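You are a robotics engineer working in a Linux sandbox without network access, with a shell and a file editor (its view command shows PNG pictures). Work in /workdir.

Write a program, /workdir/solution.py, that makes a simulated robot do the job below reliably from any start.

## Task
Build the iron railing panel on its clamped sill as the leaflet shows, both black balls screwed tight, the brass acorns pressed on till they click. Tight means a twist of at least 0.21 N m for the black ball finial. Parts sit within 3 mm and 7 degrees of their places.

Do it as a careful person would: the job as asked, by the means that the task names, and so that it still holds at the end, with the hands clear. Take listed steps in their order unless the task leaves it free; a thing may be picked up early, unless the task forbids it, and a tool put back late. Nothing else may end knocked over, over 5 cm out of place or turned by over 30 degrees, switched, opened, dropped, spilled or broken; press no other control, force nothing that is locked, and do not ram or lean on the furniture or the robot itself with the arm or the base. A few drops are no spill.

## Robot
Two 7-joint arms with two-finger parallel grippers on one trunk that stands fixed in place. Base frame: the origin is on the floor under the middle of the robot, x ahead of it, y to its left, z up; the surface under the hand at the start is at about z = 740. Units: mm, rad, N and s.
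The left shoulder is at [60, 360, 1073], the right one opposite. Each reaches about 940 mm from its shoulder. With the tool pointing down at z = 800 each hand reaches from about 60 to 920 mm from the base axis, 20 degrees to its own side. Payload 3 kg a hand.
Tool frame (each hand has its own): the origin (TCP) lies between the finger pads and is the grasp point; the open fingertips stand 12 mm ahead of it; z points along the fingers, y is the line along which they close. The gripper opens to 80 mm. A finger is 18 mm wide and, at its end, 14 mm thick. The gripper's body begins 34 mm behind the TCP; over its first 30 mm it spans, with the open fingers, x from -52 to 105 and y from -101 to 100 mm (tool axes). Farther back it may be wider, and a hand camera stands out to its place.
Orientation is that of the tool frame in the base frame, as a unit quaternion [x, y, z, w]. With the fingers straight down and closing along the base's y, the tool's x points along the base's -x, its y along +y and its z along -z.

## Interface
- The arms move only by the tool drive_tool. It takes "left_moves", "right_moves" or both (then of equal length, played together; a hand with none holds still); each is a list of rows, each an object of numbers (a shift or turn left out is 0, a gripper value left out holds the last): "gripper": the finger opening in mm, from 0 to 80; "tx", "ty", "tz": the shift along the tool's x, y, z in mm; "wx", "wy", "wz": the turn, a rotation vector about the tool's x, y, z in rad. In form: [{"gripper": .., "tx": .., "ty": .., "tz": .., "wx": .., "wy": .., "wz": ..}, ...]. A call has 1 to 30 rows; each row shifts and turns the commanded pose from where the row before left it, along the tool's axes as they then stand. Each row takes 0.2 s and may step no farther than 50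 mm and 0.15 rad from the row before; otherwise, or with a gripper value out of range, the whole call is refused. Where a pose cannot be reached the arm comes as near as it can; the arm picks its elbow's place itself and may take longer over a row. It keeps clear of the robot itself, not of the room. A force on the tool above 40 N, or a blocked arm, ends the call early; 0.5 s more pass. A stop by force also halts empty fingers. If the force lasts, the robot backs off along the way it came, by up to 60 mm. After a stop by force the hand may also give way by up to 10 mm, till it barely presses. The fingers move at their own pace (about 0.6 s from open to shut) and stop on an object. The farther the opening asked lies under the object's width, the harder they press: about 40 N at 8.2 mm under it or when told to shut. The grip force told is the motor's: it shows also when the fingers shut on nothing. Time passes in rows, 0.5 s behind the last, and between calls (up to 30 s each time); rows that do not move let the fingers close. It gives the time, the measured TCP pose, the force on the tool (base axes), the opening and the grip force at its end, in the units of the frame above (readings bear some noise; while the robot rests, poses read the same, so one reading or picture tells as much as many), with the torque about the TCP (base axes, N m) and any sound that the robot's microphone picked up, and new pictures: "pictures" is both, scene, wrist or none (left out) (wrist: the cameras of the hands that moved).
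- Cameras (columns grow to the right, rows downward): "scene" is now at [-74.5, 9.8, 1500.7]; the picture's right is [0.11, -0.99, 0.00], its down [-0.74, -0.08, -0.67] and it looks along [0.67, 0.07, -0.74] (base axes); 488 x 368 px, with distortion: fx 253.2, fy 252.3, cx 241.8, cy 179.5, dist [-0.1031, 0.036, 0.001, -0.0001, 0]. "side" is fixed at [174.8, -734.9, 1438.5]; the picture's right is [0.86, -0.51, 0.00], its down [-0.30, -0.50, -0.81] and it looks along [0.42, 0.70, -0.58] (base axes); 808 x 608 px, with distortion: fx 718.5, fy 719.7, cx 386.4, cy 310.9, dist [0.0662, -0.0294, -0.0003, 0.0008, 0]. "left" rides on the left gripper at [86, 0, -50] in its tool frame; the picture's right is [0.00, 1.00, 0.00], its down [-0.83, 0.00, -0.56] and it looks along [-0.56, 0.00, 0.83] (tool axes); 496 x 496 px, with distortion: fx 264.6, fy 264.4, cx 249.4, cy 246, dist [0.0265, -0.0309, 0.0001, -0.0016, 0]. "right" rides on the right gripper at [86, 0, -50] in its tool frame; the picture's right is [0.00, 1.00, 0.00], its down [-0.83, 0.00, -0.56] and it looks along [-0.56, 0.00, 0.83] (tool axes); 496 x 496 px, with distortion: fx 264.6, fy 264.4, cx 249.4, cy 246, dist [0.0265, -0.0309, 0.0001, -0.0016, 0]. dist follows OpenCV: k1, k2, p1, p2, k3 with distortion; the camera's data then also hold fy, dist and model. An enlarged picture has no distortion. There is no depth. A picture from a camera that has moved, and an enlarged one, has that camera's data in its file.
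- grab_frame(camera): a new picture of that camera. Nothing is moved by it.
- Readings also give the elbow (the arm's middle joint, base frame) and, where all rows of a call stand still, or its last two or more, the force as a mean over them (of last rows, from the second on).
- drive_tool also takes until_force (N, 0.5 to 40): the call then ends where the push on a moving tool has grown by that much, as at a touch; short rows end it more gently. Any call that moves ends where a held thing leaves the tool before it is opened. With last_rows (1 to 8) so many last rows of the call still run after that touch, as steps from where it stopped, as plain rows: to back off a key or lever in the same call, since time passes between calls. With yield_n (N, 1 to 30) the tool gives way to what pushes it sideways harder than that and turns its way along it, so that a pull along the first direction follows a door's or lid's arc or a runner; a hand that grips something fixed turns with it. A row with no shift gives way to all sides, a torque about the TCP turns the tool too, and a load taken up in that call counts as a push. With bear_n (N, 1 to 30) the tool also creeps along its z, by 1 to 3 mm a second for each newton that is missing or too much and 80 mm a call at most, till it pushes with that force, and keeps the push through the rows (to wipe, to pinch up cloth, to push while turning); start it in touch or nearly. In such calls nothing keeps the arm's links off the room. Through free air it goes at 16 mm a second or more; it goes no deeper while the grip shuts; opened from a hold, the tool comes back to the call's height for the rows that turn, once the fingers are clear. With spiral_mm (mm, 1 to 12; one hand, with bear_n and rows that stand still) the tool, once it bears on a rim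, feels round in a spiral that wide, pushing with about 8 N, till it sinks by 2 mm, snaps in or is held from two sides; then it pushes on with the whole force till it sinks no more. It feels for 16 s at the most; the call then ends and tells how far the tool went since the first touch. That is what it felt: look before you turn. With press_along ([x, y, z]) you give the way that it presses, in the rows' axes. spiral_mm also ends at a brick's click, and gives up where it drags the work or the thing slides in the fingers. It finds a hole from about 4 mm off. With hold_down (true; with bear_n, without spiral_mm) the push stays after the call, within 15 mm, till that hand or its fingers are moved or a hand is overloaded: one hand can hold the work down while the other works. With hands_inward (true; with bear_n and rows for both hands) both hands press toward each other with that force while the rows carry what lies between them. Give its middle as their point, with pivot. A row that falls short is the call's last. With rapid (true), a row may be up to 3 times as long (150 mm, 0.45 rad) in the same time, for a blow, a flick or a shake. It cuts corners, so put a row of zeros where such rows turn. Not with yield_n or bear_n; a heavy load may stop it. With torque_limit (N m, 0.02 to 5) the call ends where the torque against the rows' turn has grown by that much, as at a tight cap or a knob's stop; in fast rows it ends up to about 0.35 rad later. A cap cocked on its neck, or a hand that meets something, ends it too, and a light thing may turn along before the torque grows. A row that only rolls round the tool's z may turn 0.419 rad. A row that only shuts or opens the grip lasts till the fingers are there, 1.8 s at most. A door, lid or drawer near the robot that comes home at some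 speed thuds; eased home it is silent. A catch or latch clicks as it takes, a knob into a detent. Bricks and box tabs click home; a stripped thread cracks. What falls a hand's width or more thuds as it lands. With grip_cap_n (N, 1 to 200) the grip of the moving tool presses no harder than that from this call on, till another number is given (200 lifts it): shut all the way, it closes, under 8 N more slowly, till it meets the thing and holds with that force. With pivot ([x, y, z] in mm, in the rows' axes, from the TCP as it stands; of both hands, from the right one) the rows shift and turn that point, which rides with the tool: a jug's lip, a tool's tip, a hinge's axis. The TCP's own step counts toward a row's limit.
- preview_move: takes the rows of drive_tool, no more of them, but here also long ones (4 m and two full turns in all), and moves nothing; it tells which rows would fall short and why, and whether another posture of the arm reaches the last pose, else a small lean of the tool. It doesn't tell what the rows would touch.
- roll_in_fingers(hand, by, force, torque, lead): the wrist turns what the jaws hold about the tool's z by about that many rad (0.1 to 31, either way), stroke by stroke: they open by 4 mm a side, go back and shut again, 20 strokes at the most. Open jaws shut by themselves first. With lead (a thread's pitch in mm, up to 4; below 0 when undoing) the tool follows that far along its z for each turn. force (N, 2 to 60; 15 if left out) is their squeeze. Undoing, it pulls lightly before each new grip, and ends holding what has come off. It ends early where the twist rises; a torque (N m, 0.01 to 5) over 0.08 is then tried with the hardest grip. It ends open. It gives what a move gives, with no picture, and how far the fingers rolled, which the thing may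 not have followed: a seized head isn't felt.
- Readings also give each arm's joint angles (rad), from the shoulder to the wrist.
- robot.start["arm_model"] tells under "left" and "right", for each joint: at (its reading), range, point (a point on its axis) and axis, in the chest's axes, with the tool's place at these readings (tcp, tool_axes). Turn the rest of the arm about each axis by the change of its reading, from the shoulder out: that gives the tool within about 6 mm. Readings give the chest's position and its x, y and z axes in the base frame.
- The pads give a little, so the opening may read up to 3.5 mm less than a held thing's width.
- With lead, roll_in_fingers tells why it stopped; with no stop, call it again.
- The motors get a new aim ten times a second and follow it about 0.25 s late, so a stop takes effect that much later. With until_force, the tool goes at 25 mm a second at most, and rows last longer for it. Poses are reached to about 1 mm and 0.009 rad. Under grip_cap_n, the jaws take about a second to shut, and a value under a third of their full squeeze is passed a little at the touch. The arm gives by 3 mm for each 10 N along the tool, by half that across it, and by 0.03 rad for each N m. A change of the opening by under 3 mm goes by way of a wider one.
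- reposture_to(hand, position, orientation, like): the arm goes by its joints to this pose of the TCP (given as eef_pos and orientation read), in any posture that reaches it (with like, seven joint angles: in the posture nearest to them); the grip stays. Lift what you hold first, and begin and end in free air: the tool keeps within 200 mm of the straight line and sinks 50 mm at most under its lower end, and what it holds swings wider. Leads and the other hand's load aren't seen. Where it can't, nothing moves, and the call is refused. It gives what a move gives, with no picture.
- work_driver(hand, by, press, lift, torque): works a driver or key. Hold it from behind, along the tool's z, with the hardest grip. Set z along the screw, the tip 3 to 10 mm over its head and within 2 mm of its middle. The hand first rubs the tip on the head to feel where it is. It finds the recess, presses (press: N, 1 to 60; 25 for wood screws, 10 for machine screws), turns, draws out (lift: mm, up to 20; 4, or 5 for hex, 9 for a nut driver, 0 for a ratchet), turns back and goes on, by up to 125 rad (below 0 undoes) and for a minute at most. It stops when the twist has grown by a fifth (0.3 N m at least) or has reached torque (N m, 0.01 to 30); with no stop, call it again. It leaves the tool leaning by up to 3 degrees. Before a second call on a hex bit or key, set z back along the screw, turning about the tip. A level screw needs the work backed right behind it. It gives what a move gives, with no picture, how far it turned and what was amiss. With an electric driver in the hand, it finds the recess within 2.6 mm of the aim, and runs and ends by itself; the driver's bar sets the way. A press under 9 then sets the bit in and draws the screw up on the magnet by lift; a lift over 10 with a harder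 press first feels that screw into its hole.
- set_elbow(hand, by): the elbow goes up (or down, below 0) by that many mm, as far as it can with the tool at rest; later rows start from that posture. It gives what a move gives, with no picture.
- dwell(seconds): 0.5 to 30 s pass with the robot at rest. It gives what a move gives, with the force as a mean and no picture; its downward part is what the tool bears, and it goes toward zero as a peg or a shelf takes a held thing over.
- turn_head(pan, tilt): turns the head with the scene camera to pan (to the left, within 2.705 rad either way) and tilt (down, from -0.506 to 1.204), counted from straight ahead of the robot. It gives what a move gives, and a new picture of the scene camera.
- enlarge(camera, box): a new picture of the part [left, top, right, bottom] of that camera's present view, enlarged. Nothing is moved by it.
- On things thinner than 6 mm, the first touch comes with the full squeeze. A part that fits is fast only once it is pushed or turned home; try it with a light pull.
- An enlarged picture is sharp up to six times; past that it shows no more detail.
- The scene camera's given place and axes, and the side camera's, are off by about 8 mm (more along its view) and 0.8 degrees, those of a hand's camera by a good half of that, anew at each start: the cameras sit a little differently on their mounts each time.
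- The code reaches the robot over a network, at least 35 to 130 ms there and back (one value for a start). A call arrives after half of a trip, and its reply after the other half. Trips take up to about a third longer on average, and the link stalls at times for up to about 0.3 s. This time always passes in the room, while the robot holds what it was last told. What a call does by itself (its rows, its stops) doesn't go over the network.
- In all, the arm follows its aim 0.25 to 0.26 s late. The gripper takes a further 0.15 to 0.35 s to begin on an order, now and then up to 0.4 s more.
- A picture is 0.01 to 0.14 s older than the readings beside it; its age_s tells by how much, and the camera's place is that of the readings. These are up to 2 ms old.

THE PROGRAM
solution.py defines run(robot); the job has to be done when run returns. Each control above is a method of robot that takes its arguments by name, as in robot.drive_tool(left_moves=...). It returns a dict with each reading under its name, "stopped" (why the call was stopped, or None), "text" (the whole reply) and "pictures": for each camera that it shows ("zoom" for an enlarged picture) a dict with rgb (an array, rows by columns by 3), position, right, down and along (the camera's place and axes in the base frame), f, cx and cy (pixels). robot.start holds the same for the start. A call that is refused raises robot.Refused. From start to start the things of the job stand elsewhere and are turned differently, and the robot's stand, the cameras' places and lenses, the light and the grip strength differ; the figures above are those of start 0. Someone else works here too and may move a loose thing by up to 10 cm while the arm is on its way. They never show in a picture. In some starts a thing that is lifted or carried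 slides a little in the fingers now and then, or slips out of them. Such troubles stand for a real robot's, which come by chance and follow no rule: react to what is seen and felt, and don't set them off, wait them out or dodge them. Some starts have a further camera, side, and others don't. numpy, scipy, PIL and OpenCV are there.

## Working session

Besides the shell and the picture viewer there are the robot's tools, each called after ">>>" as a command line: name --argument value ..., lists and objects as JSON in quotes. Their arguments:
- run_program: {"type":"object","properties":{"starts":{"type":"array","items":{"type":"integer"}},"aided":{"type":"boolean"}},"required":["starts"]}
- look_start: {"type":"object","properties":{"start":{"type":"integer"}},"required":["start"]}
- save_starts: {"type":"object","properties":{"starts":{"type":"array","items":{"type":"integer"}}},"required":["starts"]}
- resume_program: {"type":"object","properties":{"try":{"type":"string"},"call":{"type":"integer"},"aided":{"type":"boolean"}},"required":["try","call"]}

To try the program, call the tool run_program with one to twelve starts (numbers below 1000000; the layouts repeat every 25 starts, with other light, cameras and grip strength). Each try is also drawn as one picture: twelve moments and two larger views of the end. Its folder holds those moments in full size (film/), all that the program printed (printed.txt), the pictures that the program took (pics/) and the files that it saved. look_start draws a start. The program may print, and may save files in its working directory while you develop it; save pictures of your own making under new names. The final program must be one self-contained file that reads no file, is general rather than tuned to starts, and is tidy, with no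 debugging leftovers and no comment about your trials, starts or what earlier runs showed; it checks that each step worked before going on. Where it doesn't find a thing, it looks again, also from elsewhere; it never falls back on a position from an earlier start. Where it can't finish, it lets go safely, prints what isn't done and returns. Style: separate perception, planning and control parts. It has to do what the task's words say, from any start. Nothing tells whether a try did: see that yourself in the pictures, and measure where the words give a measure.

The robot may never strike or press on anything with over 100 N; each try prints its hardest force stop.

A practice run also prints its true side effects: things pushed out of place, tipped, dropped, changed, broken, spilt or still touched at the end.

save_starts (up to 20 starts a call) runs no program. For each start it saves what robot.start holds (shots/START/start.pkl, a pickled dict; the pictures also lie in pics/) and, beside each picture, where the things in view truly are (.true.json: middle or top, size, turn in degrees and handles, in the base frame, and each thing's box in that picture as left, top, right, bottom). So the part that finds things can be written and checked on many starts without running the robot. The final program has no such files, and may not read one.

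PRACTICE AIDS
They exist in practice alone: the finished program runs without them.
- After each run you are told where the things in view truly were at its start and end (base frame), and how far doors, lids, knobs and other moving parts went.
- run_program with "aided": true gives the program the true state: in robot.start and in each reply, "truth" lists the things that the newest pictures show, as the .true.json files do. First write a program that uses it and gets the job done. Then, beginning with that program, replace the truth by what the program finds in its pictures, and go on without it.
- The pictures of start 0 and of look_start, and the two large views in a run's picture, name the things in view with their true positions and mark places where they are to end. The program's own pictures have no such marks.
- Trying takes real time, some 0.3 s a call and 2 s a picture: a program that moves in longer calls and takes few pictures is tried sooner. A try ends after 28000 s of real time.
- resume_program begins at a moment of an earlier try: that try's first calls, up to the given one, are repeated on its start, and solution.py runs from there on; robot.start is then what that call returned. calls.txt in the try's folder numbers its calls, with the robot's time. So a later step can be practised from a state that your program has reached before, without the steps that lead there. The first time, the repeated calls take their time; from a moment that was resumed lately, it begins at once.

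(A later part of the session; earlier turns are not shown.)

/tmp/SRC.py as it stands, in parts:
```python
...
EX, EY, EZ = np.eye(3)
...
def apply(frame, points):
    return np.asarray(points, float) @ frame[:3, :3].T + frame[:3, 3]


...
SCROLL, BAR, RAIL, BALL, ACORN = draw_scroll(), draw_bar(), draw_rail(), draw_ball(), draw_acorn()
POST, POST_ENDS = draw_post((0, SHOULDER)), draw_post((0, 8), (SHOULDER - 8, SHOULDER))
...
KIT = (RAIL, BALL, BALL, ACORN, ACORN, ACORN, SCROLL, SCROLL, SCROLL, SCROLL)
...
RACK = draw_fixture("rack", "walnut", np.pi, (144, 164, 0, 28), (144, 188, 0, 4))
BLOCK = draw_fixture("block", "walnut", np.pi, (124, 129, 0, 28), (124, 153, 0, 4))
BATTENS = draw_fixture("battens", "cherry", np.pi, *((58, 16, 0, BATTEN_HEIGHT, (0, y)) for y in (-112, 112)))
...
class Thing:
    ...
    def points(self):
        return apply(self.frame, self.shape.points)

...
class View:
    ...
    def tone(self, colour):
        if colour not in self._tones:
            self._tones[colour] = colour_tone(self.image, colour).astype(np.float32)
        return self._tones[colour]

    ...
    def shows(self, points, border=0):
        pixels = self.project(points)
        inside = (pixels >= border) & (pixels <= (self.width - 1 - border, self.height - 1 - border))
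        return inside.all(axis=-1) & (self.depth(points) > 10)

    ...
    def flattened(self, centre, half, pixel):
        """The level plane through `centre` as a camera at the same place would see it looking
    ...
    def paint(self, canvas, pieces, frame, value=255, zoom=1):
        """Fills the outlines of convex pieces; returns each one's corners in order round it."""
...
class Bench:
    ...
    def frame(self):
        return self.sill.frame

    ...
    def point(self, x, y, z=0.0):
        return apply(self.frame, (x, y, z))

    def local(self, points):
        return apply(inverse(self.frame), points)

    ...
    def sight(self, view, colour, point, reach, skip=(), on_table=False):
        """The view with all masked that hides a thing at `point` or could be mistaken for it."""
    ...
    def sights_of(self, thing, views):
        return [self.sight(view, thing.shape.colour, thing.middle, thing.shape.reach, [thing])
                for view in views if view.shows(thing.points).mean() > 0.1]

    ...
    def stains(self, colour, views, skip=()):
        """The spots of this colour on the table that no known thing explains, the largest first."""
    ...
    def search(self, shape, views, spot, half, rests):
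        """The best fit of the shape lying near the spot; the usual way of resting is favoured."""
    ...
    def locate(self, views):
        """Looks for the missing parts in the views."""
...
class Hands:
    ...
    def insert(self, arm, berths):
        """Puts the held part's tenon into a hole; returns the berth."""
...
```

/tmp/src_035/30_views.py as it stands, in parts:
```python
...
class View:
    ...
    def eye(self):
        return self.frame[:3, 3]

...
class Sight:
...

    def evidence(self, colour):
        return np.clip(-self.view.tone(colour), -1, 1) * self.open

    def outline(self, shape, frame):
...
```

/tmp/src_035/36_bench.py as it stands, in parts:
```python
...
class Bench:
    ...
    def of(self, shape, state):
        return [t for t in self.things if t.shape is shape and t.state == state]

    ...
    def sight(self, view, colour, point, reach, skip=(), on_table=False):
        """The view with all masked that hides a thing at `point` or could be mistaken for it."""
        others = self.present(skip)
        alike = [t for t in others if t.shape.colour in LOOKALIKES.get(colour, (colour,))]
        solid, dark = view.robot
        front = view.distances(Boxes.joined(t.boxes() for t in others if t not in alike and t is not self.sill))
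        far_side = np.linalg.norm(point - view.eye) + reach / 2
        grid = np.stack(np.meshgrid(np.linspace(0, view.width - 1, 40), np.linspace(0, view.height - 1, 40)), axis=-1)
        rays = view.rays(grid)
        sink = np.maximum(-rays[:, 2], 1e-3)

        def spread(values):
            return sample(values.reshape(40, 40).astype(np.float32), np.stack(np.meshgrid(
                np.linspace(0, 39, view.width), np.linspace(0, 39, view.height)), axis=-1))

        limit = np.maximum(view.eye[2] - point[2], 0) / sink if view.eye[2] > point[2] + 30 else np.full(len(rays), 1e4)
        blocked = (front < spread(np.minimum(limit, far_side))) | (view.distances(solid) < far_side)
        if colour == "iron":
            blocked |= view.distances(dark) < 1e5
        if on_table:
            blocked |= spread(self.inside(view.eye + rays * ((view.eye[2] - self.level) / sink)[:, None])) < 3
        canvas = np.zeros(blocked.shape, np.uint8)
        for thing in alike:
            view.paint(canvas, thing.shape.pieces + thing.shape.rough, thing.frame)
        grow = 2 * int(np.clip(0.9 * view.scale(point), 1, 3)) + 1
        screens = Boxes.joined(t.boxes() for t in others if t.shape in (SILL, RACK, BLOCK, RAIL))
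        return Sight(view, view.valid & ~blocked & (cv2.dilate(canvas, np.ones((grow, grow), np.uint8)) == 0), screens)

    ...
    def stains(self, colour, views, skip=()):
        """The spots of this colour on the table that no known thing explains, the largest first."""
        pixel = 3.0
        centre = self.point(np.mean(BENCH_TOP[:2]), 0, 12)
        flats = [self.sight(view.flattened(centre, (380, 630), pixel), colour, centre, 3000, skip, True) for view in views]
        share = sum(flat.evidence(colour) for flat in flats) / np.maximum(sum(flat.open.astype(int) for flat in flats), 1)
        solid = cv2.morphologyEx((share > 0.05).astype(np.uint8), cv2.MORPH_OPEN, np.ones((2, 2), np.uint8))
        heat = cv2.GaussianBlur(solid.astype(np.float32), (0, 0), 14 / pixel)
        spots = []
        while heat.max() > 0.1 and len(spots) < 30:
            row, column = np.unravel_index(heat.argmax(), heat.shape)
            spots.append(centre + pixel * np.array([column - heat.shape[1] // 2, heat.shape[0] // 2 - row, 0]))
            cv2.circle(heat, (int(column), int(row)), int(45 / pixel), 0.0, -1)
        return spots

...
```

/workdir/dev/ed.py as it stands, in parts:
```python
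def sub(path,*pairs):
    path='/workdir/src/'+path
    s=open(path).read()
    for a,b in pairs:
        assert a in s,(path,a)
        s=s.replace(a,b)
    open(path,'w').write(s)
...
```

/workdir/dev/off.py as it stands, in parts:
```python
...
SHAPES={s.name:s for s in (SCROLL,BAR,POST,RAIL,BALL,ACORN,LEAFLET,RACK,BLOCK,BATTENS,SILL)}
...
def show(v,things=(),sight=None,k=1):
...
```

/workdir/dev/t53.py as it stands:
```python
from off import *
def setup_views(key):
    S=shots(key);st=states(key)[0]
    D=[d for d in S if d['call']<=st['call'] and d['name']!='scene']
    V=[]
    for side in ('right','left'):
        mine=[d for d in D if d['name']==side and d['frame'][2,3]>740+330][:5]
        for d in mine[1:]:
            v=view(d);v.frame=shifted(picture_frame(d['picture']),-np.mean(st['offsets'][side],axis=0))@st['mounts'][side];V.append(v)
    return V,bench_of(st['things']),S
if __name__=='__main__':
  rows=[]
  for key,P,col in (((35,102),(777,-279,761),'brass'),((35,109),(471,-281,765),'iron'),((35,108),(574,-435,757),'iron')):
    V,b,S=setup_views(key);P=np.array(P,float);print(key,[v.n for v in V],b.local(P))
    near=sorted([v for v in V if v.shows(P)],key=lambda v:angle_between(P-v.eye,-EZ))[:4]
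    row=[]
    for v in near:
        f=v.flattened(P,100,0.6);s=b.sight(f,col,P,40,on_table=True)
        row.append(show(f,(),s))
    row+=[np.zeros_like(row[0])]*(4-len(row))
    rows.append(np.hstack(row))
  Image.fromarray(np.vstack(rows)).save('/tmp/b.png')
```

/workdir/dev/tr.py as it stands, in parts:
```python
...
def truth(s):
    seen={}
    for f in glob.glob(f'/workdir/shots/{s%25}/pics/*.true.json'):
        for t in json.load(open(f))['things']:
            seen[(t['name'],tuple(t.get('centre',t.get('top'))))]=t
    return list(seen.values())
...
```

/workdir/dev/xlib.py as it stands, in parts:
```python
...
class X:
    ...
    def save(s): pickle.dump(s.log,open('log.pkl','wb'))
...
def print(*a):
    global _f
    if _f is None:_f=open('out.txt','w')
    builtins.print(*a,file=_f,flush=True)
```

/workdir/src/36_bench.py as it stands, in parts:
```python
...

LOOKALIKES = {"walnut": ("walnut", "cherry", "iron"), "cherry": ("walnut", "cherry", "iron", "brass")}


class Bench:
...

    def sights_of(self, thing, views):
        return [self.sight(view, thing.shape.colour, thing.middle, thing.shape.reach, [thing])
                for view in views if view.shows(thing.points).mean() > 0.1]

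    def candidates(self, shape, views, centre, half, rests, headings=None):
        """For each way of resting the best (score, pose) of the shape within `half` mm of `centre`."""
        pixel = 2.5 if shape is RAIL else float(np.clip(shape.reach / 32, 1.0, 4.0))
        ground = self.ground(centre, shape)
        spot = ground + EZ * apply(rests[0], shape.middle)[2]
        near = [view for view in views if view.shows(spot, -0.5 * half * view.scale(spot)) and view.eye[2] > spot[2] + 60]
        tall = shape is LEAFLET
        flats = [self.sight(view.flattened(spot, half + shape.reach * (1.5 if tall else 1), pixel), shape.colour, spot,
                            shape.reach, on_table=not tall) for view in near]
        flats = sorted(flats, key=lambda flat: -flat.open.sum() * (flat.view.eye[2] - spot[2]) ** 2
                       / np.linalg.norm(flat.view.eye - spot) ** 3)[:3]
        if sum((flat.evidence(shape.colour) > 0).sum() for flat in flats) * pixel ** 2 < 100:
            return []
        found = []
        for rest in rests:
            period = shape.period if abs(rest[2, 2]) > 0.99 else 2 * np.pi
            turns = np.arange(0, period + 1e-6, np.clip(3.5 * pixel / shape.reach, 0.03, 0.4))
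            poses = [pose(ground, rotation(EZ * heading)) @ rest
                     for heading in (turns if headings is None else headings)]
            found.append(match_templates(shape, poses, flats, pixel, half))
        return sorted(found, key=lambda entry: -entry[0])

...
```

View /tmp/b.png

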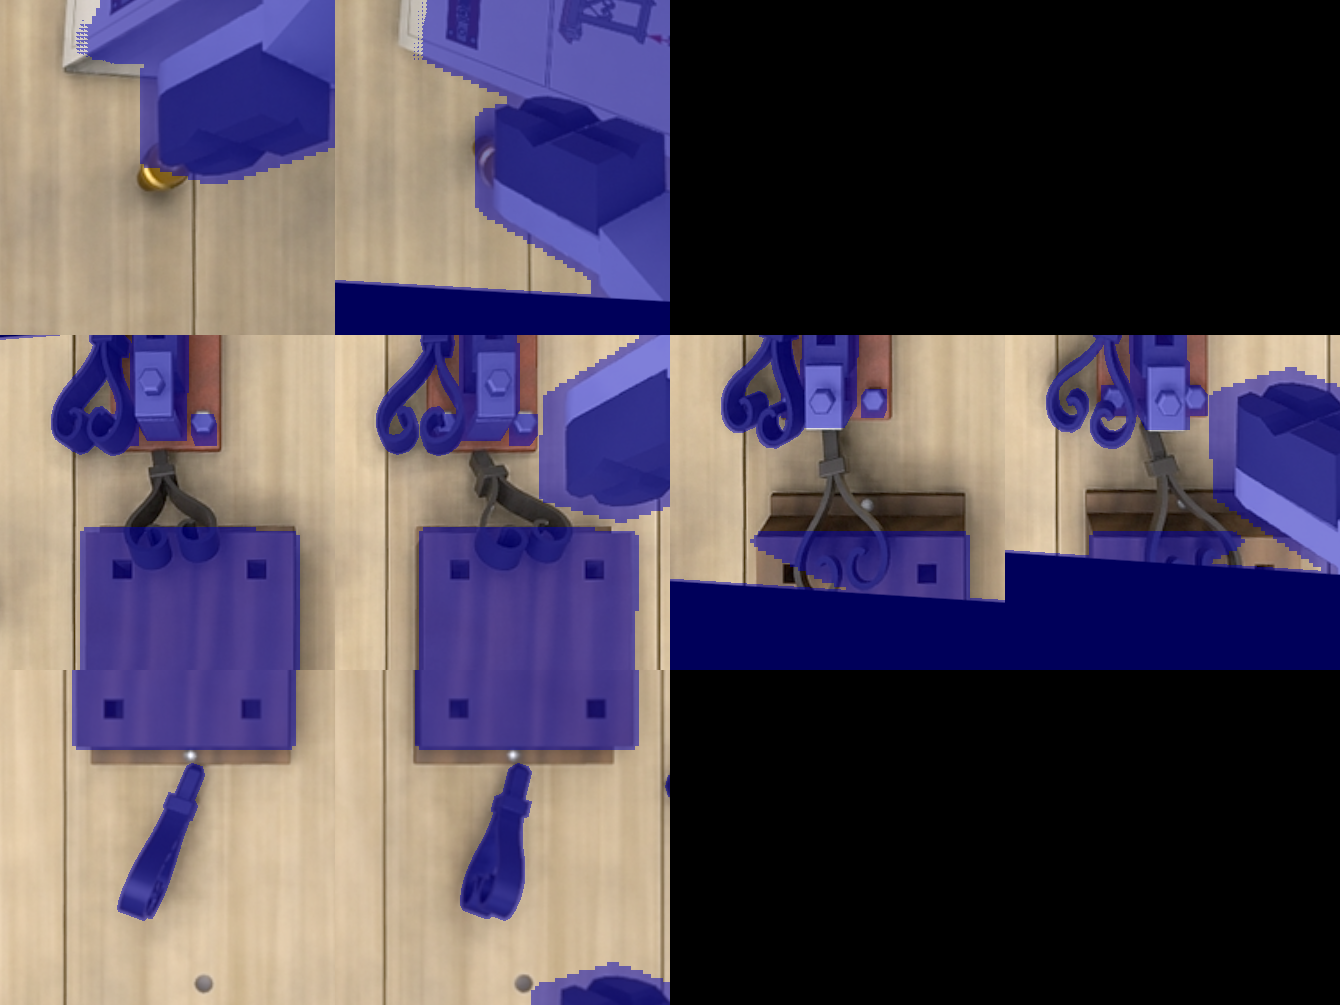

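```bash
cd /workdir; cat > dev/t55.py <<'EOF'
from t53 import *
V,b,S=setup_views((35,108))
P=b.point(-156,-416,7)
row=[]
for v in [v for v in V if v.shows(P)]:
    f=v.flattened(P,100,0.6);s=b.sight(f,'iron',P,40,on_table=True)
    row.append(show(f,(),s))
    im=np.clip(128-64*f.tone('iron'),0,255).astype('uint8');row.append(np.dstack([im]*3))
Image.fromarray(np.hstack(row)).save('/tmp/b.png')
for t in b.things: print(t.shape.name,t.state,b.local(t.middle))
print([b.local(s).round() for s in b.stains('iron',V)])
f=b.search(SCROLL,V,P,40,SCROLL.rests[:1]);print(f.seen,f.match,b.local(apply(f.frame,SCROLL.middle)))
EOF
python3 dev/t55.py; head -60 runs/035_start108/out.txt; cat dev/tr.py
```

```text
sill fixed [ 0.  -0.  20.5]
leaflet fixed [245.67 -87.9  132.  ]
rack fixed [ -9.84 335.06  14.  ]
block fixed [  20.42 -334.76   14.  ]
bar loose [ 40.07 275.17  94.92]
bar loose [ 40.24 335.09  94.37]
bar loose [ 40.27 394.97  94.37]
post loose [-59.79 304.95  93.8 ]
post loose [-59.68 364.92  94.  ]
rail loose [-124.19  -45.63   16.  ]
ball loose [212.98 283.45  19.  ]
ball loose [-175.15  235.27   19.  ]
acorn loose [-139.47 -305.11   21.3 ]
acorn loose [-194.93 -134.28   21.3 ]
acorn loose [  75.07 -137.18   21.3 ]
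scroll missing [-565.12  -19.95 -715.82]
scroll loose [   8.94 -455.36   17.44]
scroll loose [ 164.56 -420.06    7.75]
scroll loose [63.68 -1.08 10.05]
battens fixed [-140.7    -0.06    6.  ]
[]
1.0 0.8725070844806997 [-156.18 -416.29    8.92]
leaflet [280.36 -79.74  -0.  ] 0.25 1.00 0.49
rack [-13.41 336.93   0.  ] -0.01 1.00 0.88
sill right 0.7830671072006226 [567.6  16.8 740. ] 1.2906342661267445e-15
calibration [7] ([(array([ 1.72,  3.65, -2.3 ]), array([11.87,  2.72, -1.38]))], array([565.14,  19.98, 740.59]), 0.12475349815100276, 0.1421505700546423)
sill left 0.8035526871681213 [568.74  18.78 740.59] 0.01012475349815101
calibration [7] ([(array([ 4.16, -2.4 , -0.64]), array([ 2.54, -5.98,  4.46]))], array([565.22,  19.91, 740.17]), 1.188562748789661, 0.11346089288737912)
calibration [7, 7] ([(array([-0.13, -0.22,  0.28]), array([-0.5 ,  0.38,  0.25])), (array([-0.03,  0.23, -0.21]), array([ 0.6 , -0.06,  1.07]))], array([565.12,  19.97, 740.32]), 0.03648632212171041, 0.12863208778559634)
leaflet [274.96 -81.41  -0.  ] 0.218 0.21 0.96
rack [ -9.84 335.06   0.  ] 0.000 0.53 0.91
block [  20.42 -334.76    0.  ] -0.000 0.60 0.96
  found? rail [-123.95  -44.53   10.06] 0.39 0.80
  found? ball [-175.12  235.25   18.63] 0.73 0.99
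  found? ball [212.93 283.45  18.67] 0.58 0.95
  found? acorn [  75.05 -137.15   21.01] 0.59 0.99
  found? acorn [-194.92 -134.27   21.15] 0.72 0.98
  found? acorn [-139.47 -305.11   21.3 ] 1.00 0.95
  found? scroll [63.68 -1.08  9.14] 0.99 0.96
  found? scroll [ 164.56 -420.06    6.78] 1.00 0.90
  found? scroll [   8.95 -455.32   16.46] 1.00 0.99
battens [-140.7    -0.06    0.  ] 0.000 0.91 0.92
-- call 74 t 89.4 real 126 cpu 17
inspect scroll [23, 24] 0.95 0.82 [63.7  -1.11  9.93] (0.05559977309375369, 0.005549116878026597)
transfer scroll [63.7  -1.11  9.93] -> table [138.78 387.75   7.75] left width 16 cost 3.80 leans 0.20 0.26
still there scroll 25 0.88 0.76 0.3
grip scroll left short 0.4 gap 15.8 of 16.0 [ 0.1 -0.8  0.8] lean 0.20
set down scroll [138.78 387.75   7.75] short 0.0
inspect scroll [26, 27, 28] 1.00 0.67 [160.87 401.53   7.75] (1.7372621127385017, 0.002062312502333436)
  again 1.00 0.67 [160.87 401.53   7.75]
-- call 112 t 167.8 real 191 cpu 27
-- call 112 t 167.8 real 198 cpu 31
transfer scroll [160.87 401.53   7.75] -> seat [  0.  -37.5  28.8] left width 52 cost 4.76 leans 0.26 1.31
still there scroll 29 1.00 0.73 1.2
grip scroll left short -0.4 gap 51.8 of 52.0 [ 0.   0.2 -0.9] lean 0.26
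held scroll [30, 31] 0.49 0.90 slide [-0.15  0.11  0.8 ] turn [  2.41 -10.39  -0.81]
insert scroll [  0.  -37.5  28.8] short -0.1 [-1.2  1.1  6.2] lean 1.32
seated? scroll [32, 33] 0.63 0.96 [-0.21  0.3  -0.15] lean 0.010
-- call 146 t 227.6 real 240 cpu 33
inspect scroll [34, 35] 1.00 0.90 [   8.75 -455.08   17.39] (0.35901397332624246, 0.007531255467497333)
transfer scroll [   8.75 -455.08   17.39] -> seat [ 0.  37.5 28.8] right width 14 cost 2.64 leans 0.49 0.79
still there scroll 36 1.00 0.94 0.2
grip scroll right short -1.4 gap 13.8 of 14.0 [ 0.5  0.6 -0.2] lean 0.49
held scroll [37, 38] 0.36 0.96 slide [0.38 0.28 0.86] turn [-3.5  -7.36 -2.7 ]
insert scroll [   0.  -112.5   28.8] short -0.4 [-1.4  0.1  5.3] lean 0.79
seated? scroll [39, 40] 0.43 0.99 [-0.65  0.35  0.44] lean 0.005
-- call 180 t 279.5 real 290 cpu 35
inspect scroll [41, 42] 1.00 0.85 [ 164.26 -419.76    7.75] (0.49408654482458514, 0.0029740462613629414)
transfer scroll [ 164.26 -419.76    7.75] -> seat [  0.  112.5  28.8] right width 52 cost 3.85 leans 0.26 1.31
still there scroll 43 1.00 0.95 1.4
grip scroll right short 0.1 gap 51.8 of 52.0 [-0.4 -0.1 -0.9] lean 0.26
held scroll [44, 45] 0.52 0.98 slide [0.04 0.23 0.75] turn [ -4.93 -11.21 -14.91]
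insert scroll [  0.  112.5  28.8] short -0.1 [ 0.5 -1.4  4.3] lean 1.32
seated? scroll [46, 47] 0.61 0.95 [0.34 0.08 0.34] lean 0.017
-- call 219 t 337.7 real 363 cpu 36
TROUBLE a scroll was not found 246 
-- call 246 t 372.9 real 387 cpu 38
TROUBLE a scroll was not found 271 
-- call 271 t 403.4 real 406 cpu 40
  found? scroll [-156.26 -416.34    8.62] 1.00 0.83
TROUBLE a scroll was not found 296 
-- call 296 t 433.7 real 424 cpu 42
import json,glob,pickle,numpy as np
def truth(s):
    seen={}
    for f in glob.glob(f'/workdir/shots/{s%25}/pics/*.true.json'):
        for t in json.load(open(f))['things']:
            seen[(t['name'],tuple(t.get('centre',t.get('top'))))]=t
    return list(seen.values())
def sill(s):
    b=np.mean([t['centre'] for t in truth(s) if t['name']=='plain end post'],0)
    return np.array([b[0]+60,b[1]-300])
def start(s): return pickle.load(open(f'/workdir/shots/{s}/start.pkl','rb'))
```

View /tmp/b.png

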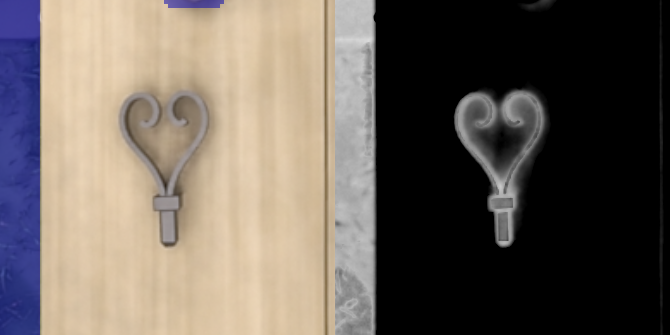

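```bash
cd /workdir; cat > dev/t56.py <<'EOF'
import sys;sys.path.insert(0,'/workdir/dev')
import tr,numpy as np
for s in range(25):
    T=tr.truth(s)
    b=np.mean([t['centre'] for t in T if t['name']=='plain end post'],0);o=np.array([b[0]+60,b[1]-335,740])
    out=[]
    for t in sorted(T,key=lambda t:t['name']):
        if any(k in t['name'] for k in ('scroll','ball','acorn','leaflet')):
            c=np.array(t.get('centre',t.get('top')))-o
            out.append('%s(%d,%d,%d)'%([k for k in ('scroll','ball','acorn','leaflet') if k in t['name']][0][0],*c))
    print(s,' '.join(out))
EOF
python3 dev/t56.py; head -70 runs/035_start109/out.txt | cut -c1-170
```

```text
0 b(-136,473,19) b(122,148,19) a(16,-479,21) a(52,-103,21) a(130,-165,21) s(238,-376,8) s(-180,-264,8) s(-57,-197,12) s(183,-250,8)
1 b(-83,106,19) b(99,337,19) a(-91,-362,21) a(-95,-254,21) a(-181,-333,21) s(188,-246,8) s(-45,-33,13) s(-44,-150,13) s(67,-30,10) l(252,67,133)
2 b(60,155,19) b(157,274,19) a(-38,-220,21) a(90,-204,21) a(262,-249,21) s(-44,-12,13) s(-195,-407,8) s(-110,-344,8) s(143,-56,8) l(315,22,133)
3 b(174,334,19) b(-199,212,19) a(-83,-257,21) a(-150,-330,21) a(97,-331,21) s(-213,-135,8) s(276,-350,8) s(-45,-99,20) s(-126,-461,8) l(278,-14,133)
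4 b(80,131,19) b(-161,413,19) a(-48,52,21) a(-133,-437,21) a(-92,-368,21) s(-37,-143,27) s(-94,-274,8) s(-194,-191,8) s(118,-228,8) l(297,-81,133)
5 b(-50,452,19) b(135,236,19) a(-28,-220,21) a(125,-344,21) a(-19,-462,21) s(78,-56,8) s(-130,-440,8) s(-193,-194,8) s(69,-155,8) l(282,-71,133)
6 b(56,95,19) b(-91,120,19) a(-200,48,21) a(-51,-94,21) a(-194,-104,21) s(-66,-30,8) s(-93,-234,8) s(-85,-408,8) s(-106,-502,8) l(277,-99,133)
7 b(95,380,19) b(-83,164,19) a(50,-70,21) a(-73,3,21) a(166,-397,21) s(-14,-498,8) s(-176,-382,8) s(134,-163,8) s(-59,-99,10)
8 b(213,283,19) b(-175,235,19) a(75,-137,21) a(-140,-305,21) a(-195,-135,21) s(165,-420,8) s(9,-455,17) s(64,-1,10) s(-157,-417,8) l(272,-82,133)
9 b(120,198,19) b(212,319,19) a(-176,-427,21) a(-125,-312,21) a(260,-266,21) s(48,6,12) s(-200,-208,8) s(6,-251,25) s(-35,-169,16) l(308,38,133)
10 b(-47,104,19) b(147,53,19) a(151,-187,21) a(-44,-506,21) a(-204,-130,21) s(61,-128,10) s(-93,-301,8) s(-183,15,8) s(-202,-303,8) l(307,-68,133)
11 b(-171,56,19) b(81,97,19) a(148,-33,21) a(-169,-205,21) a(8,-493,21) s(-75,-484,8) s(131,-142,8) s(137,-250,8) s(-98,-296,8) l(311,85,133)
12 b(-192,142,19) b(75,513,19) a(8,-499,21) a(126,-186,21) a(-48,-492,21) s(181,-318,8) s(62,-94,10) s(-132,-517,8) s(-215,-191,8)
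13 b(-126,306,19) b(-172,358,19) a(-174,-253,21) a(129,-239,21) a(4,-477,21) s(-172,-357,8) s(-57,-120,10) s(-75,-62,14) s(51,-95,10) l(210,43,133)
14 b(-39,464,19) b(24,454,19) a(142,-267,21) a(-82,-463,21) a(-25,-219,21) s(126,15,8) s(61,-170,8) s(-95,-278,8) s(-47,-116,12) l(322,-22,133)
15 b(-162,330,19) b(-147,456,19) a(109,-458,21) a(132,-270,21) a(-175,-55,21) s(156,-156,8) s(-82,-264,8) s(103,-2,8) s(-16,-449,9) l(318,56,133)
16 b(-67,72,19) b(59,188,19) a(108,69,21) a(-89,-136,21) a(-73,-225,21) s(-79,-87,13) s(-21,-505,8) s(157,-253,8) s(-130,-410,8)
17 b(-18,518,19) b(153,148,19) a(187,-265,21) a(-186,-263,21) a(-79,-251,21) s(-87,-84,8) s(-92,-347,8) s(69,62,10) s(-130,-471,8) l(311,-1,133)
18 b(69,87,19) b(140,314,19) a(-178,-485,21) a(-152,-27,21) a(-90,-317,21) s(101,-119,8) s(167,-295,8) s(144,-482,8) s(-80,-455,8)
19 b(66,33,19) b(78,477,19) a(92,-73,21) a(-33,-472,21) a(130,-170,21) s(-138,-440,8) s(200,-304,8) s(-134,-393,8) s(165,-432,8) l(284,5,133)
20 b(-210,140,19) b(204,361,19) a(67,-155,21) a(-205,-427,21) a(-165,-247,21) s(-112,-339,8) s(-201,-123,8) s(-58,-117,10) s(200,-330,8) l(290,38,133)
21 b(-182,226,19) b(-83,493,19) a(-130,-468,21) a(-178,-156,21) a(-61,-238,21) s(55,11,10) s(-144,-298,8) s(40,-159,15) s(-60,-96,10) l(268,-93,133)
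22 b(-101,348,19) b(-173,377,19) a(104,-203,21) a(-99,5,21) a(181,-294,21) s(69,-480,8) s(-56,-156,10) s(110,-112,8) s(-126,-462,8) l(275,69,133)
23 b(126,280,19) b(92,55,19) a(-196,-383,21) a(151,-351,21) a(-99,-357,21) s(-107,-251,8) s(-48,-450,12) s(226,-221,8) s(-55,-521,8) l(304,70,133)
24 b(-213,54,19) b(140,204,19) a(-60,-194,21) a(-22,-480,21) a(86,-168,21) s(-202,-116,8) s(134,-28,8) s(-129,-513,8) s(-142,-315,8) l(313,-90,133)
leaflet [311.15  46.88   0.  ] 0.01 1.00 0.68
rack [-20.05 336.82   0.  ] 0.00 1.00 0.88
sill right 0.7749992609024048 [464. -36. 740.] 1.3183898417423734e-15
calibration [7] ([(array([ 2.42,  1.1 , -0.01]), array([-1.56,  8.45, -1.33]))], array([464.83, -30.03, 740.44]), -1.6419510244858946, 0.10289612144609044)
sill left 0.764284074306488 [464.83 -32.43 740.44] -0.0016419510244858808
calibration [7] ([(array([ 2.71, -0.65, -7.39]), array([-3.48, -2.9 , -2.11]))], array([464.67, -30.33, 740.91]), 0.766197496517018, 0.1115653052442068)
calibration [7, 7] ([(array([ 0.05,  0.21, -0.26]), array([ 0.67, -0.2 , -1.84])), (array([-0.  , -0.3 ,  0.25]), array([-0.58,  0.18,  0.59]))], array([464.72, -30.18, 7
leaflet [310.17  39.39   0.  ] 0.016 0.11 0.88
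rack [ -9.81 335.01   0.  ] -0.000 0.54 0.92
block [  20.51 -334.72    0.  ] -0.003 0.62 0.93
  found? rail [-143.15  112.22   15.25] 0.58 0.96
  found? ball [120.12 198.17  18.56] 0.49 0.98
  found? ball [211.65 319.43  18.71] 0.45 0.96
  found? acorn [-175.86 -426.51   21.28] 1.00 0.94
  found? acorn [ 260.06 -266.29   21.29] 0.32 0.90
  found? acorn [-124.64 -311.43   21.31] 0.56 0.87
  found? scroll [ -35.01 -169.01   15.45] 0.63 0.95
  found? scroll [-199.48 -207.91    6.97] 0.71 0.92
  found? scroll [47.76  6.32 11.82] 1.00 0.86
  found? scroll [ -3.3  240.45  17.14] 0.41 0.52
battens [-139.01    0.12    0.  ] -0.000 0.66 0.92
-- call 76 t 88.5 real 140 cpu 23
inspect scroll [23, 24] 1.00 0.88 [47.9   6.43 12.2 ] (0.1964449373077305, 0.0028357610153027907)
transfer scroll [47.9   6.43 12.2 ] -> table [ 185.5  -400.      7.75] right width 16 cost 3.20 leans 0.13 0.00
still there scroll 25 1.00 0.83 0.5
grip scroll right short -0.8 gap 15.6 of 16.0 [ 0.3  0.4 -0.3] lean 0.13
set down scroll [ 185.5  -400.      7.75] short 0.1
inspect scroll [26, 27] 1.00 0.89 [ 209.69 -400.2     7.75] (0.3070819416713216, 0.007617504421614529)
-- call 103 t 148.7 real 179 cpu 27
inspect scroll [28, 29, 30] 0.83 0.83 [ -35.   -169.16   16.  ] (0.19633091771678135, 0.0030827506420633964)
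transfer scroll [ -35.   -169.16   16.  ] -> table [163.78 437.75   7.75] left width 19.5 cost 5.78 leans 0.35 0.00
still there scroll 31 0.90 0.94 0.1
grip scroll left short -0.2 gap 19.8 of 19.5 [-0.7 -0.1  0.2] lean 0.35
set down scroll [163.78 437.75   7.75] short 5.4
inspect scroll [32, 33, 34] 1.00 0.71 [186.73 450.55   7.75] (1.8395200325853496, 0.003768705042276702)
  again 1.00 0.71 [186.73 450.55   7.75]
-- call 145 t 219.7 real 234 cpu 37
-- call 145 t 219.7 real 238 cpu 40
inspect scroll [35, 36, 37] 0.83 0.39 [ -3.95 242.5   20.31] (1.9406443179869797, 0.10032329654793455)
  again 0.74 0.50 [ 18.03 243.47  19.77]
  perch scroll [-0.  75.  28.8] 0.27 0.00
  perch scroll [-0.  75.  28.8] 0.19 0.00
  perch scroll [  0.  112.5  28.8] 0.26 0.00
  perch scroll [  0.  112.5  28.8] 0.36 0.00
  perch scroll [  0.  150.   28.8] 0.23 0.00
  perch scroll [  0.  150.   28.8] 0.50 0.00
  perch scroll [-0.  75.  28.8] 0.47 0.00
  perch scroll [-0.  75.  28.8] 0.43 0.00
  perch scroll [  0.  112.5  28.8] 0.39 0.00
  perch scroll [  0.  112.5  28.8] 0.43 0.00
  perch scroll [  0.  150.   28.8] 0.28 0.00
  perch scroll [  0.  150.   28.8] 0.33 0.00
-- call 195 t 294.1 real 316 cpu 54
inspect scroll [48, 49] 0.98 0.83 [-199.49 -207.98    7.75] (0.0785277942491626, 0.0005152814277268199)
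transfer scroll [-199.49 -207.98    7.75] -> seat [   0.  -112.5   28.8] left width 52 cost 3.91 leans 0.26 1.31
still there scroll 50 0.86 0.82 1.1
grip scroll left short 0.3 gap 51.8 of 52.0 [0.3 0.7 0.1] lean 0.26
held scroll [51, 52] 0.52 0.98 slide [ 0.24 -0.07  0.88] turn [-2.99 -9.08  5.73]
insert scroll [   0.  -112.5   28.8] short -0.3 [-0.1  1.8  4.9] lean 1.32
seated? scroll [53, 54] 0.69 0.92 [-0.12  0.11  0.08] lean 0.005
-- call 236 t 364.8 real 373 cpu 56
transfer scroll [ 209.69 -400.2     7.75] -> seat [  0.  -37.5  28.8] right width 52 cost 3.50 leans 0.52 1.05
still there scroll 55 1.00 0.85 0.3
grip scroll right short -0.3 gap 52.0 of 52.0 [ 0.1 -0.1  0.6] lean 0.52
held scroll [56, 57] 0.71 0.83 slide [-1.07  0.09  0.99] turn [ 1.37 14.67 -0.66]
insert scroll [  0.  -37.5  28.8] short 0.2 [-0.1  0.4  0.4] lean 1.06
seated? scroll [58, 59] 0.69 0.95 [-0.39 -0.24 -0.07] lean 0.003
-- call 267 t 411.5 real 402 cpu 58
transfer scroll [186.73 450.55   7.75] -> seat [  0.  112.5  28.8] left width 52 cost 3.63 leans 0.79 0.79
still there scroll 60 1.00 0.74 0.3
```

```bash
cd /workdir; cat dev/ed.py; cat > /tmp/e.py <<'EOF'
import sys;sys.path.insert(0,'/workdir/dev')
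from ed import *
sub('36_bench','''    def sights_of(self, thing, views):
        return [self.sight(view, thing.shape.colour, thing.middle, thing.shape.reach, [thing])
                for view in views if view.shows(thing.points).mean() > 0.1]
''','''    def sights_of(self, thing, views):
        point = thing.middle
        if thing.shape in LEANERS:
            point[2] = max(point[2], min(thing.points[:, 2].max() - 8, self.level + LEANING_HEIGHT))
        return [self.sight(view, thing.shape.colour, point, thing.shape.reach, [thing])
                for view in views if view.shows(thing.points).mean() > 0.1]
''')
sub('36_bench','''        flats = [self.sight(view.flattened(spot, half + shape.reach * (1.5 if tall else 1), pixel), shape.colour, spot,
                            shape.reach, on_table=not tall) for view in near]
''','''        top = ground + EZ * LEANING_HEIGHT if shape in LEANERS and len(rests) > 1 else spot
        flats = [self.sight(view.flattened(spot, half + shape.reach * (1.5 if tall else 1), pixel), shape.colour, top,
                            shape.reach, on_table=not tall) for view in near]
''')
sub('36_bench','''"iron", "brass")}
''','''"iron", "brass")}
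LEANERS, LEANING_HEIGHT = (SCROLL, BAR, POST), 34.0
''')
EOF
python3 /tmp/e.py; cat > dev/t55.py <<'EOF'
from t53 import *
V,b,S=setup_views((35,109))
for t in b.things:
    if t.shape is SCROLL and abs(b.local(t.middle)[1]-240)<20: t.state='missing'
t0=time.time();b.locate(V);print(time.time()-t0)
for t in b.things:
    if t.shape is SCROLL: print(t.state,b.local(t.middle),t.frame[2,:3])
P=b.point(6,-251,25)
t=min([t for t in b.things if t.shape is SCROLL],key=lambda t:np.linalg.norm(t.middle-P))
row=[]
for v in [v for v in V if v.shows(P)]:
    f=v.flattened(P,100,0.6);s=b.sights_of(t,[f])[0]
    im=np.clip(128-64*f.tone('iron'),0,255).astype('uint8')
    row.append(np.vstack([show(f,[t],s),np.dstack([im]*3)]))
Image.fromarray(np.hstack(row)).save('/tmp/b.png')
EOF
python3 dev/t55.py
```

```text
def sub(path,*pairs):
    path='/workdir/src/'+path
    s=open(path).read()
    for a,b in pairs:
        assert a in s,(path,a)
        s=s.replace(a,b)
    open(path,'w').write(s)
def cut(path,a,b,new):
    path='/workdir/src/'+path
    s=open(path).read();i=s.index(a);j=s.index(b,i) if b else len(s)
    open(path,'w').write(s[:i]+new+s[j:])
  perch scroll [-0.  75.  28.8] 0.54 0.00
  perch scroll [-0.  75.  28.8] 0.53 0.01
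  perch scroll [  0.  112.5  28.8] 0.47 0.00
  perch scroll [  0.  112.5  28.8] 0.44 0.00
  perch scroll [  0.  150.   28.8] 0.30 0.00
  perch scroll [  0.  150.   28.8] 0.26 0.00
  found? scroll [ -3.3  240.45  17.14] 0.41 0.52
10.014681339263916
loose [ -3.41 240.51  18.17] [-0.42 -0.86  0.28]
loose [47.76  6.32 12.12] [-0.99 -0.12 -0.06]
loose [-199.48 -207.91    7.75] [-1.  0. -0.]
loose [ -35.01 -169.     16.05] [-0.94  0.35 -0.01]Traceback (most recent call last):
  File "/tmp/e.py", line 3, in <module>
    sub('36_bench','''    def sights_of(self, thing, views):
    ~~~^^^^^^^^^^^^^^^^^^^^^^^^^^^^^^^^^^^^^^^^^^^^^^^^^^^^^
            return [self.sight(view, thing.shape.colour, thing.middle, thing.shape.reach, [thing])
            ^^^^^^^^^^^^^^^^^^^^^^^^^^^^^^^^^^^^^^^^^^^^^^^^^^^^^^^^^^^^^^^^^^^^^^^^^^^^^^^^^^^^^^
    ...<6 lines>...
                    for view in views if view.shows(thing.points).mean() > 0.1]
                    ^^^^^^^^^^^^^^^^^^^^^^^^^^^^^^^^^^^^^^^^^^^^^^^^^^^^^^^^^^^
    ''')
    ^^^^
  File "/workdir/dev/ed.py", line 3, in sub
    s=open(path).read()
      ~~~~^^^^^^
FileNotFoundError: [Errno 2] No such file or directory: '/workdir/src/36_bench'
```

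View /tmp/b.png

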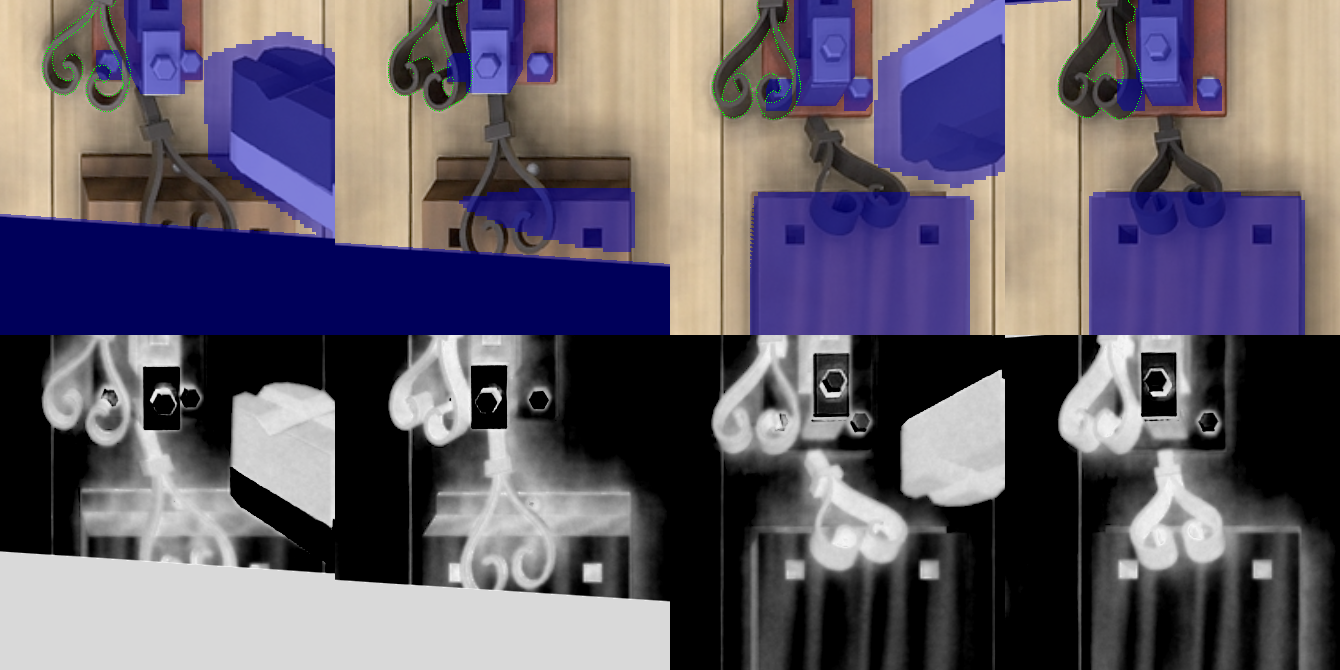

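```bash
cd /workdir; cat > /tmp/e.py <<'EOF'
import sys;sys.path.insert(0,'/workdir/dev')
from ed import *
sub('36_bench.py',('''    def sights_of(self, thing, views):
        return [self.sight(view, thing.shape.colour, thing.middle, thing.shape.reach, [thing])
                for view in views if view.shows(thing.points).mean() > 0.1]
''','''    def sights_of(self, thing, views):
        point = thing.middle
        if thing.shape in LEANERS:
            point[2] = max(point[2], min(thing.points[:, 2].max() - 8, self.level + LEANING_HEIGHT))
        return [self.sight(view, thing.shape.colour, point, thing.shape.reach, [thing])
                for view in views if view.shows(thing.points).mean() > 0.1]
'''),('''        flats = [self.sight(view.flattened(spot, half + shape.reach * (1.5 if tall else 1), pixel), shape.colour, spot,
                            shape.reach, on_table=not tall) for view in near]
''','''        top = ground + EZ * LEANING_HEIGHT if shape in LEANERS and len(rests) > 1 else spot
        flats = [self.sight(view.flattened(spot, half + shape.reach * (1.5 if tall else 1), pixel), shape.colour, top,
                            shape.reach, on_table=not tall) for view in near]
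'''),('''"iron", "brass")}
''','''"iron", "brass")}
LEANERS, LEANING_HEIGHT = (SCROLL, BAR, POST), 34.0
'''),('''        canvas = np.zeros(blocked.shape, np.uint8)
''','''        canvas = np.zeros(blocked.shape, np.uint8)
        for stand in [t for t in others if t.shape in (RACK, BLOCK) and colour == "iron"]:
            view.paint(canvas, stand.shape.pieces, stand.frame)
            view.paint(canvas, [stand.shape.pieces[0][4:]], stand.frame, value=0)
'''))
EOF
python3 /tmp/e.py; python3 dev/t55.py
```

```text
  perch scroll [-0.  75.  28.8] 0.54 0.00
  perch scroll [-0.  75.  28.8] 0.53 0.01
  perch scroll [  0.  112.5  28.8] 0.47 0.00
  perch scroll [  0.  112.5  28.8] 0.44 0.00
  perch scroll [  0.  150.   28.8] 0.27 0.00
  perch scroll [  0.  150.   28.8] 0.26 0.00
  found? scroll [   6.62 -251.39   24.97] 0.57 0.95
5.303629159927368
loose [   6.62 -251.39   25.55] [-0.87 -0.11  0.48]
loose [47.76  6.32 12.12] [-0.99 -0.12 -0.06]
loose [-199.48 -207.91    7.75] [-1.  0. -0.]
loose [ -35.01 -169.     16.05] [-0.94  0.35 -0.01]
```

View /tmp/b.png

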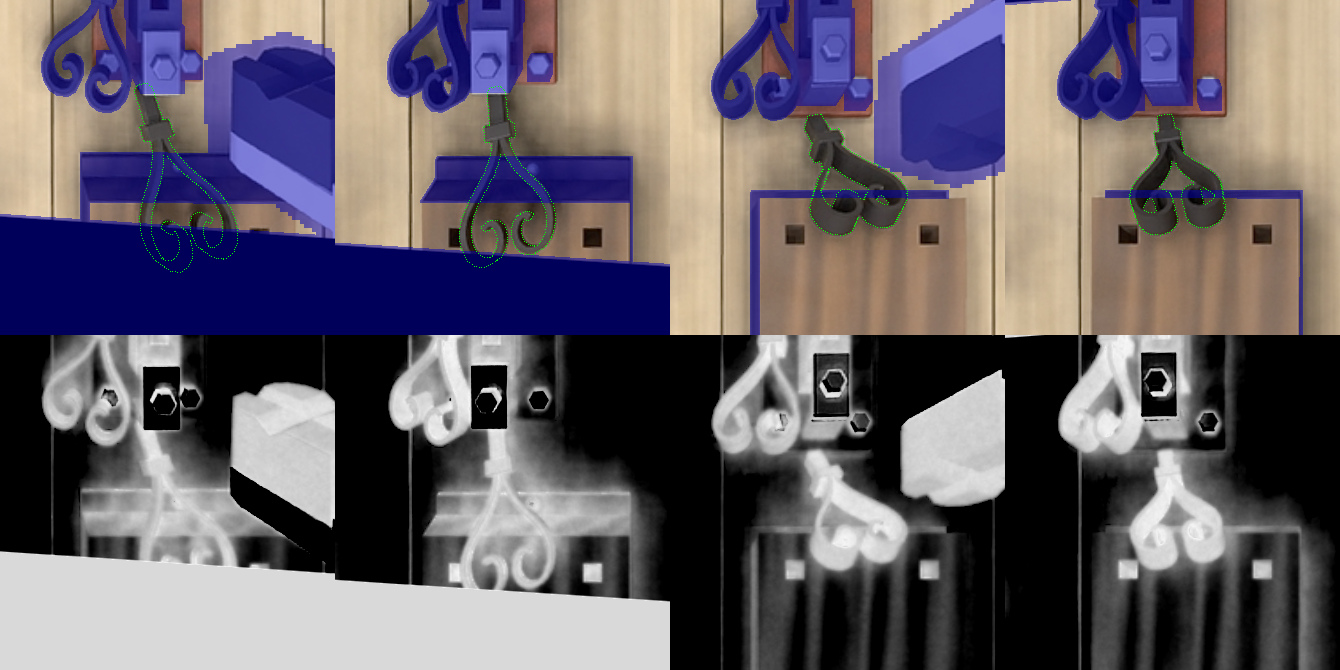

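```bash
cd /workdir; cat > /tmp/e.py <<'EOF'
import sys;sys.path.insert(0,'/workdir/dev')
from ed import *
sub('36_bench.py',('''        share = sum(flat.evidence(colour) for flat in flats) / np.maximum(sum(flat.open.astype(int) for flat in flats), 1)
        solid = cv2.morphologyEx((share > 0.05).astype(np.uint8), cv2.MORPH_OPEN, np.ones((2, 2), np.uint8))
        heat = cv2.GaussianBlur(solid.astype(np.float32), (0, 0), 14 / pixel)
''','''        counts = np.maximum(sum(flat.open.astype(int) for flat in flats), 1)
        heat = 0.0
        for leeway, weight in ((0.0, 1.0), (GLARE, 0.6)):
            share = sum(flat.evidence(colour, leeway) for flat in flats) / counts
            solid = cv2.morphologyEx((share > 0.05).astype(np.uint8), cv2.MORPH_OPEN, np.ones((2, 2), np.uint8))
            heat = heat + weight * cv2.GaussianBlur(solid.astype(np.float32), (0, 0), 14 / pixel)
'''),('''LEANING_HEIGHT = (SCROLL, BAR, POST), 34.0
''','''LEANING_HEIGHT = (SCROLL, BAR, POST), 34.0
GLARE = 0.7
'''))
sub('30_views.py',('''    def evidence(self, colour):
        return np.clip(-self.view.tone(colour), -1, 1) * self.open
''','''    def evidence(self, colour, leeway=0.0):
        return np.clip(leeway - self.view.tone(colour), -1, 1) * self.open
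'''))
EOF
python3 /tmp/e.py; cat > dev/t57.py <<'EOF'
from t53 import *
import off
off.log=lambda *a:None
keys=[tuple(int(x) for x in d.split('/')[-1].replace('start','').split('_')) for d in sorted(glob.glob('/workdir/runs/03[45]_*'))]
for key in keys[int(sys.argv[1])::2]:
    try: V,b,S=setup_views(key)
    except Exception as e: print(key,e);continue
    for t in b.things:
        if t.shape in KIT or t.shape is BATTENS: t.state='missing';t.frame=np.eye(4)
    n=len(b.stains('iron',V)),len(b.stains('brass',V))
    t0=time.time();b.locate(V);t0=time.time()-t0
    T=tr.truth(key[1]);p=np.mean([t['centre'] for t in T if t['name']=='plain end post'],0);o=np.array([p[0]+60,p[1]-335,740])
    bad=[]
    for t in T:
        k=[k for k in ('scroll','ball','acorn','rail') if k in t['name']]
        if k:
            c=np.array(t['centre'])-o
            d=min([np.linalg.norm(b.local(x.middle)-c) for x in b.of(SHAPES[k[0]],'loose')] or [999])
            if d>4: bad.append((k[0],c.round().tolist(),round(float(d))))
    print(key,len(V),n,'left',len(b.stains('iron',V)),len(b.stains('brass',V)),'%.0fs'%t0,bad,flush=True)
EOF
(OMP_NUM_THREADS=1 python3 dev/t57.py 0 > /tmp/a0 2>&1 &  OMP_NUM_THREADS=1 python3 dev/t57.py 1 > /tmp/a1 2>&1; wait); cat /tmp/a0 /tmp/a1
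```

```text
(34, 506) 8 (30, 3) left 10 0 8s []
(34, 590) 8 (23, 3) left 1 0 22s []
(34, 597) 8 (30, 3) left 4 0 22s [('rail', [-167.0, 34.0, 16.0], 26)]
(34, 79) 8 (27, 3) left 5 0 6s []
(34, 86) 8 (30, 3) left 4 0 9s []
(34, 93) 8 (30, 3) left 11 0 6s []
(35, 100) 8 (30, 3) left 30 0 7s []
(35, 102) 8 (30, 2) left 25 0 8s [('acorn', [262.0, -249.0, 21.0], 179)]
(35, 105) 8 (30, 3) left 8 0 22s []
(35, 109) 8 (27, 3) left 4 0 13s []
(35, 114) 8 (30, 3) left 6 0 9s []
(35, 117) 8 (27, 3) left 4 0 6s []
(34, 585) 8 (30, 3) left 16 0 12s []
(34, 596) 8 (23, 3) left 1 0 24s []
(34, 69) 8 (30, 3) left 5 0 9s []
(34, 82) 8 (30, 3) left 30 0 11s []
(34, 87) 8 (30, 3) left 4 0 7s []
(34, 99) 8 (22, 3) left 1 0 8s []
(35, 101) 8 (30, 3) left 11 0 7s []
(35, 103) 8 (27, 3) left 2 0 11s []
(35, 108) 8 (30, 3) left 22 0 13s []
(35, 113) 8 (22, 3) left 2 0 6s []
(35, 116) 8 (28, 3) left 5 0 6s []
(35, 597) 8 (29, 3) left 4 0 20s [('rail', [-167.0, 34.0, 16.0], 26)]
```

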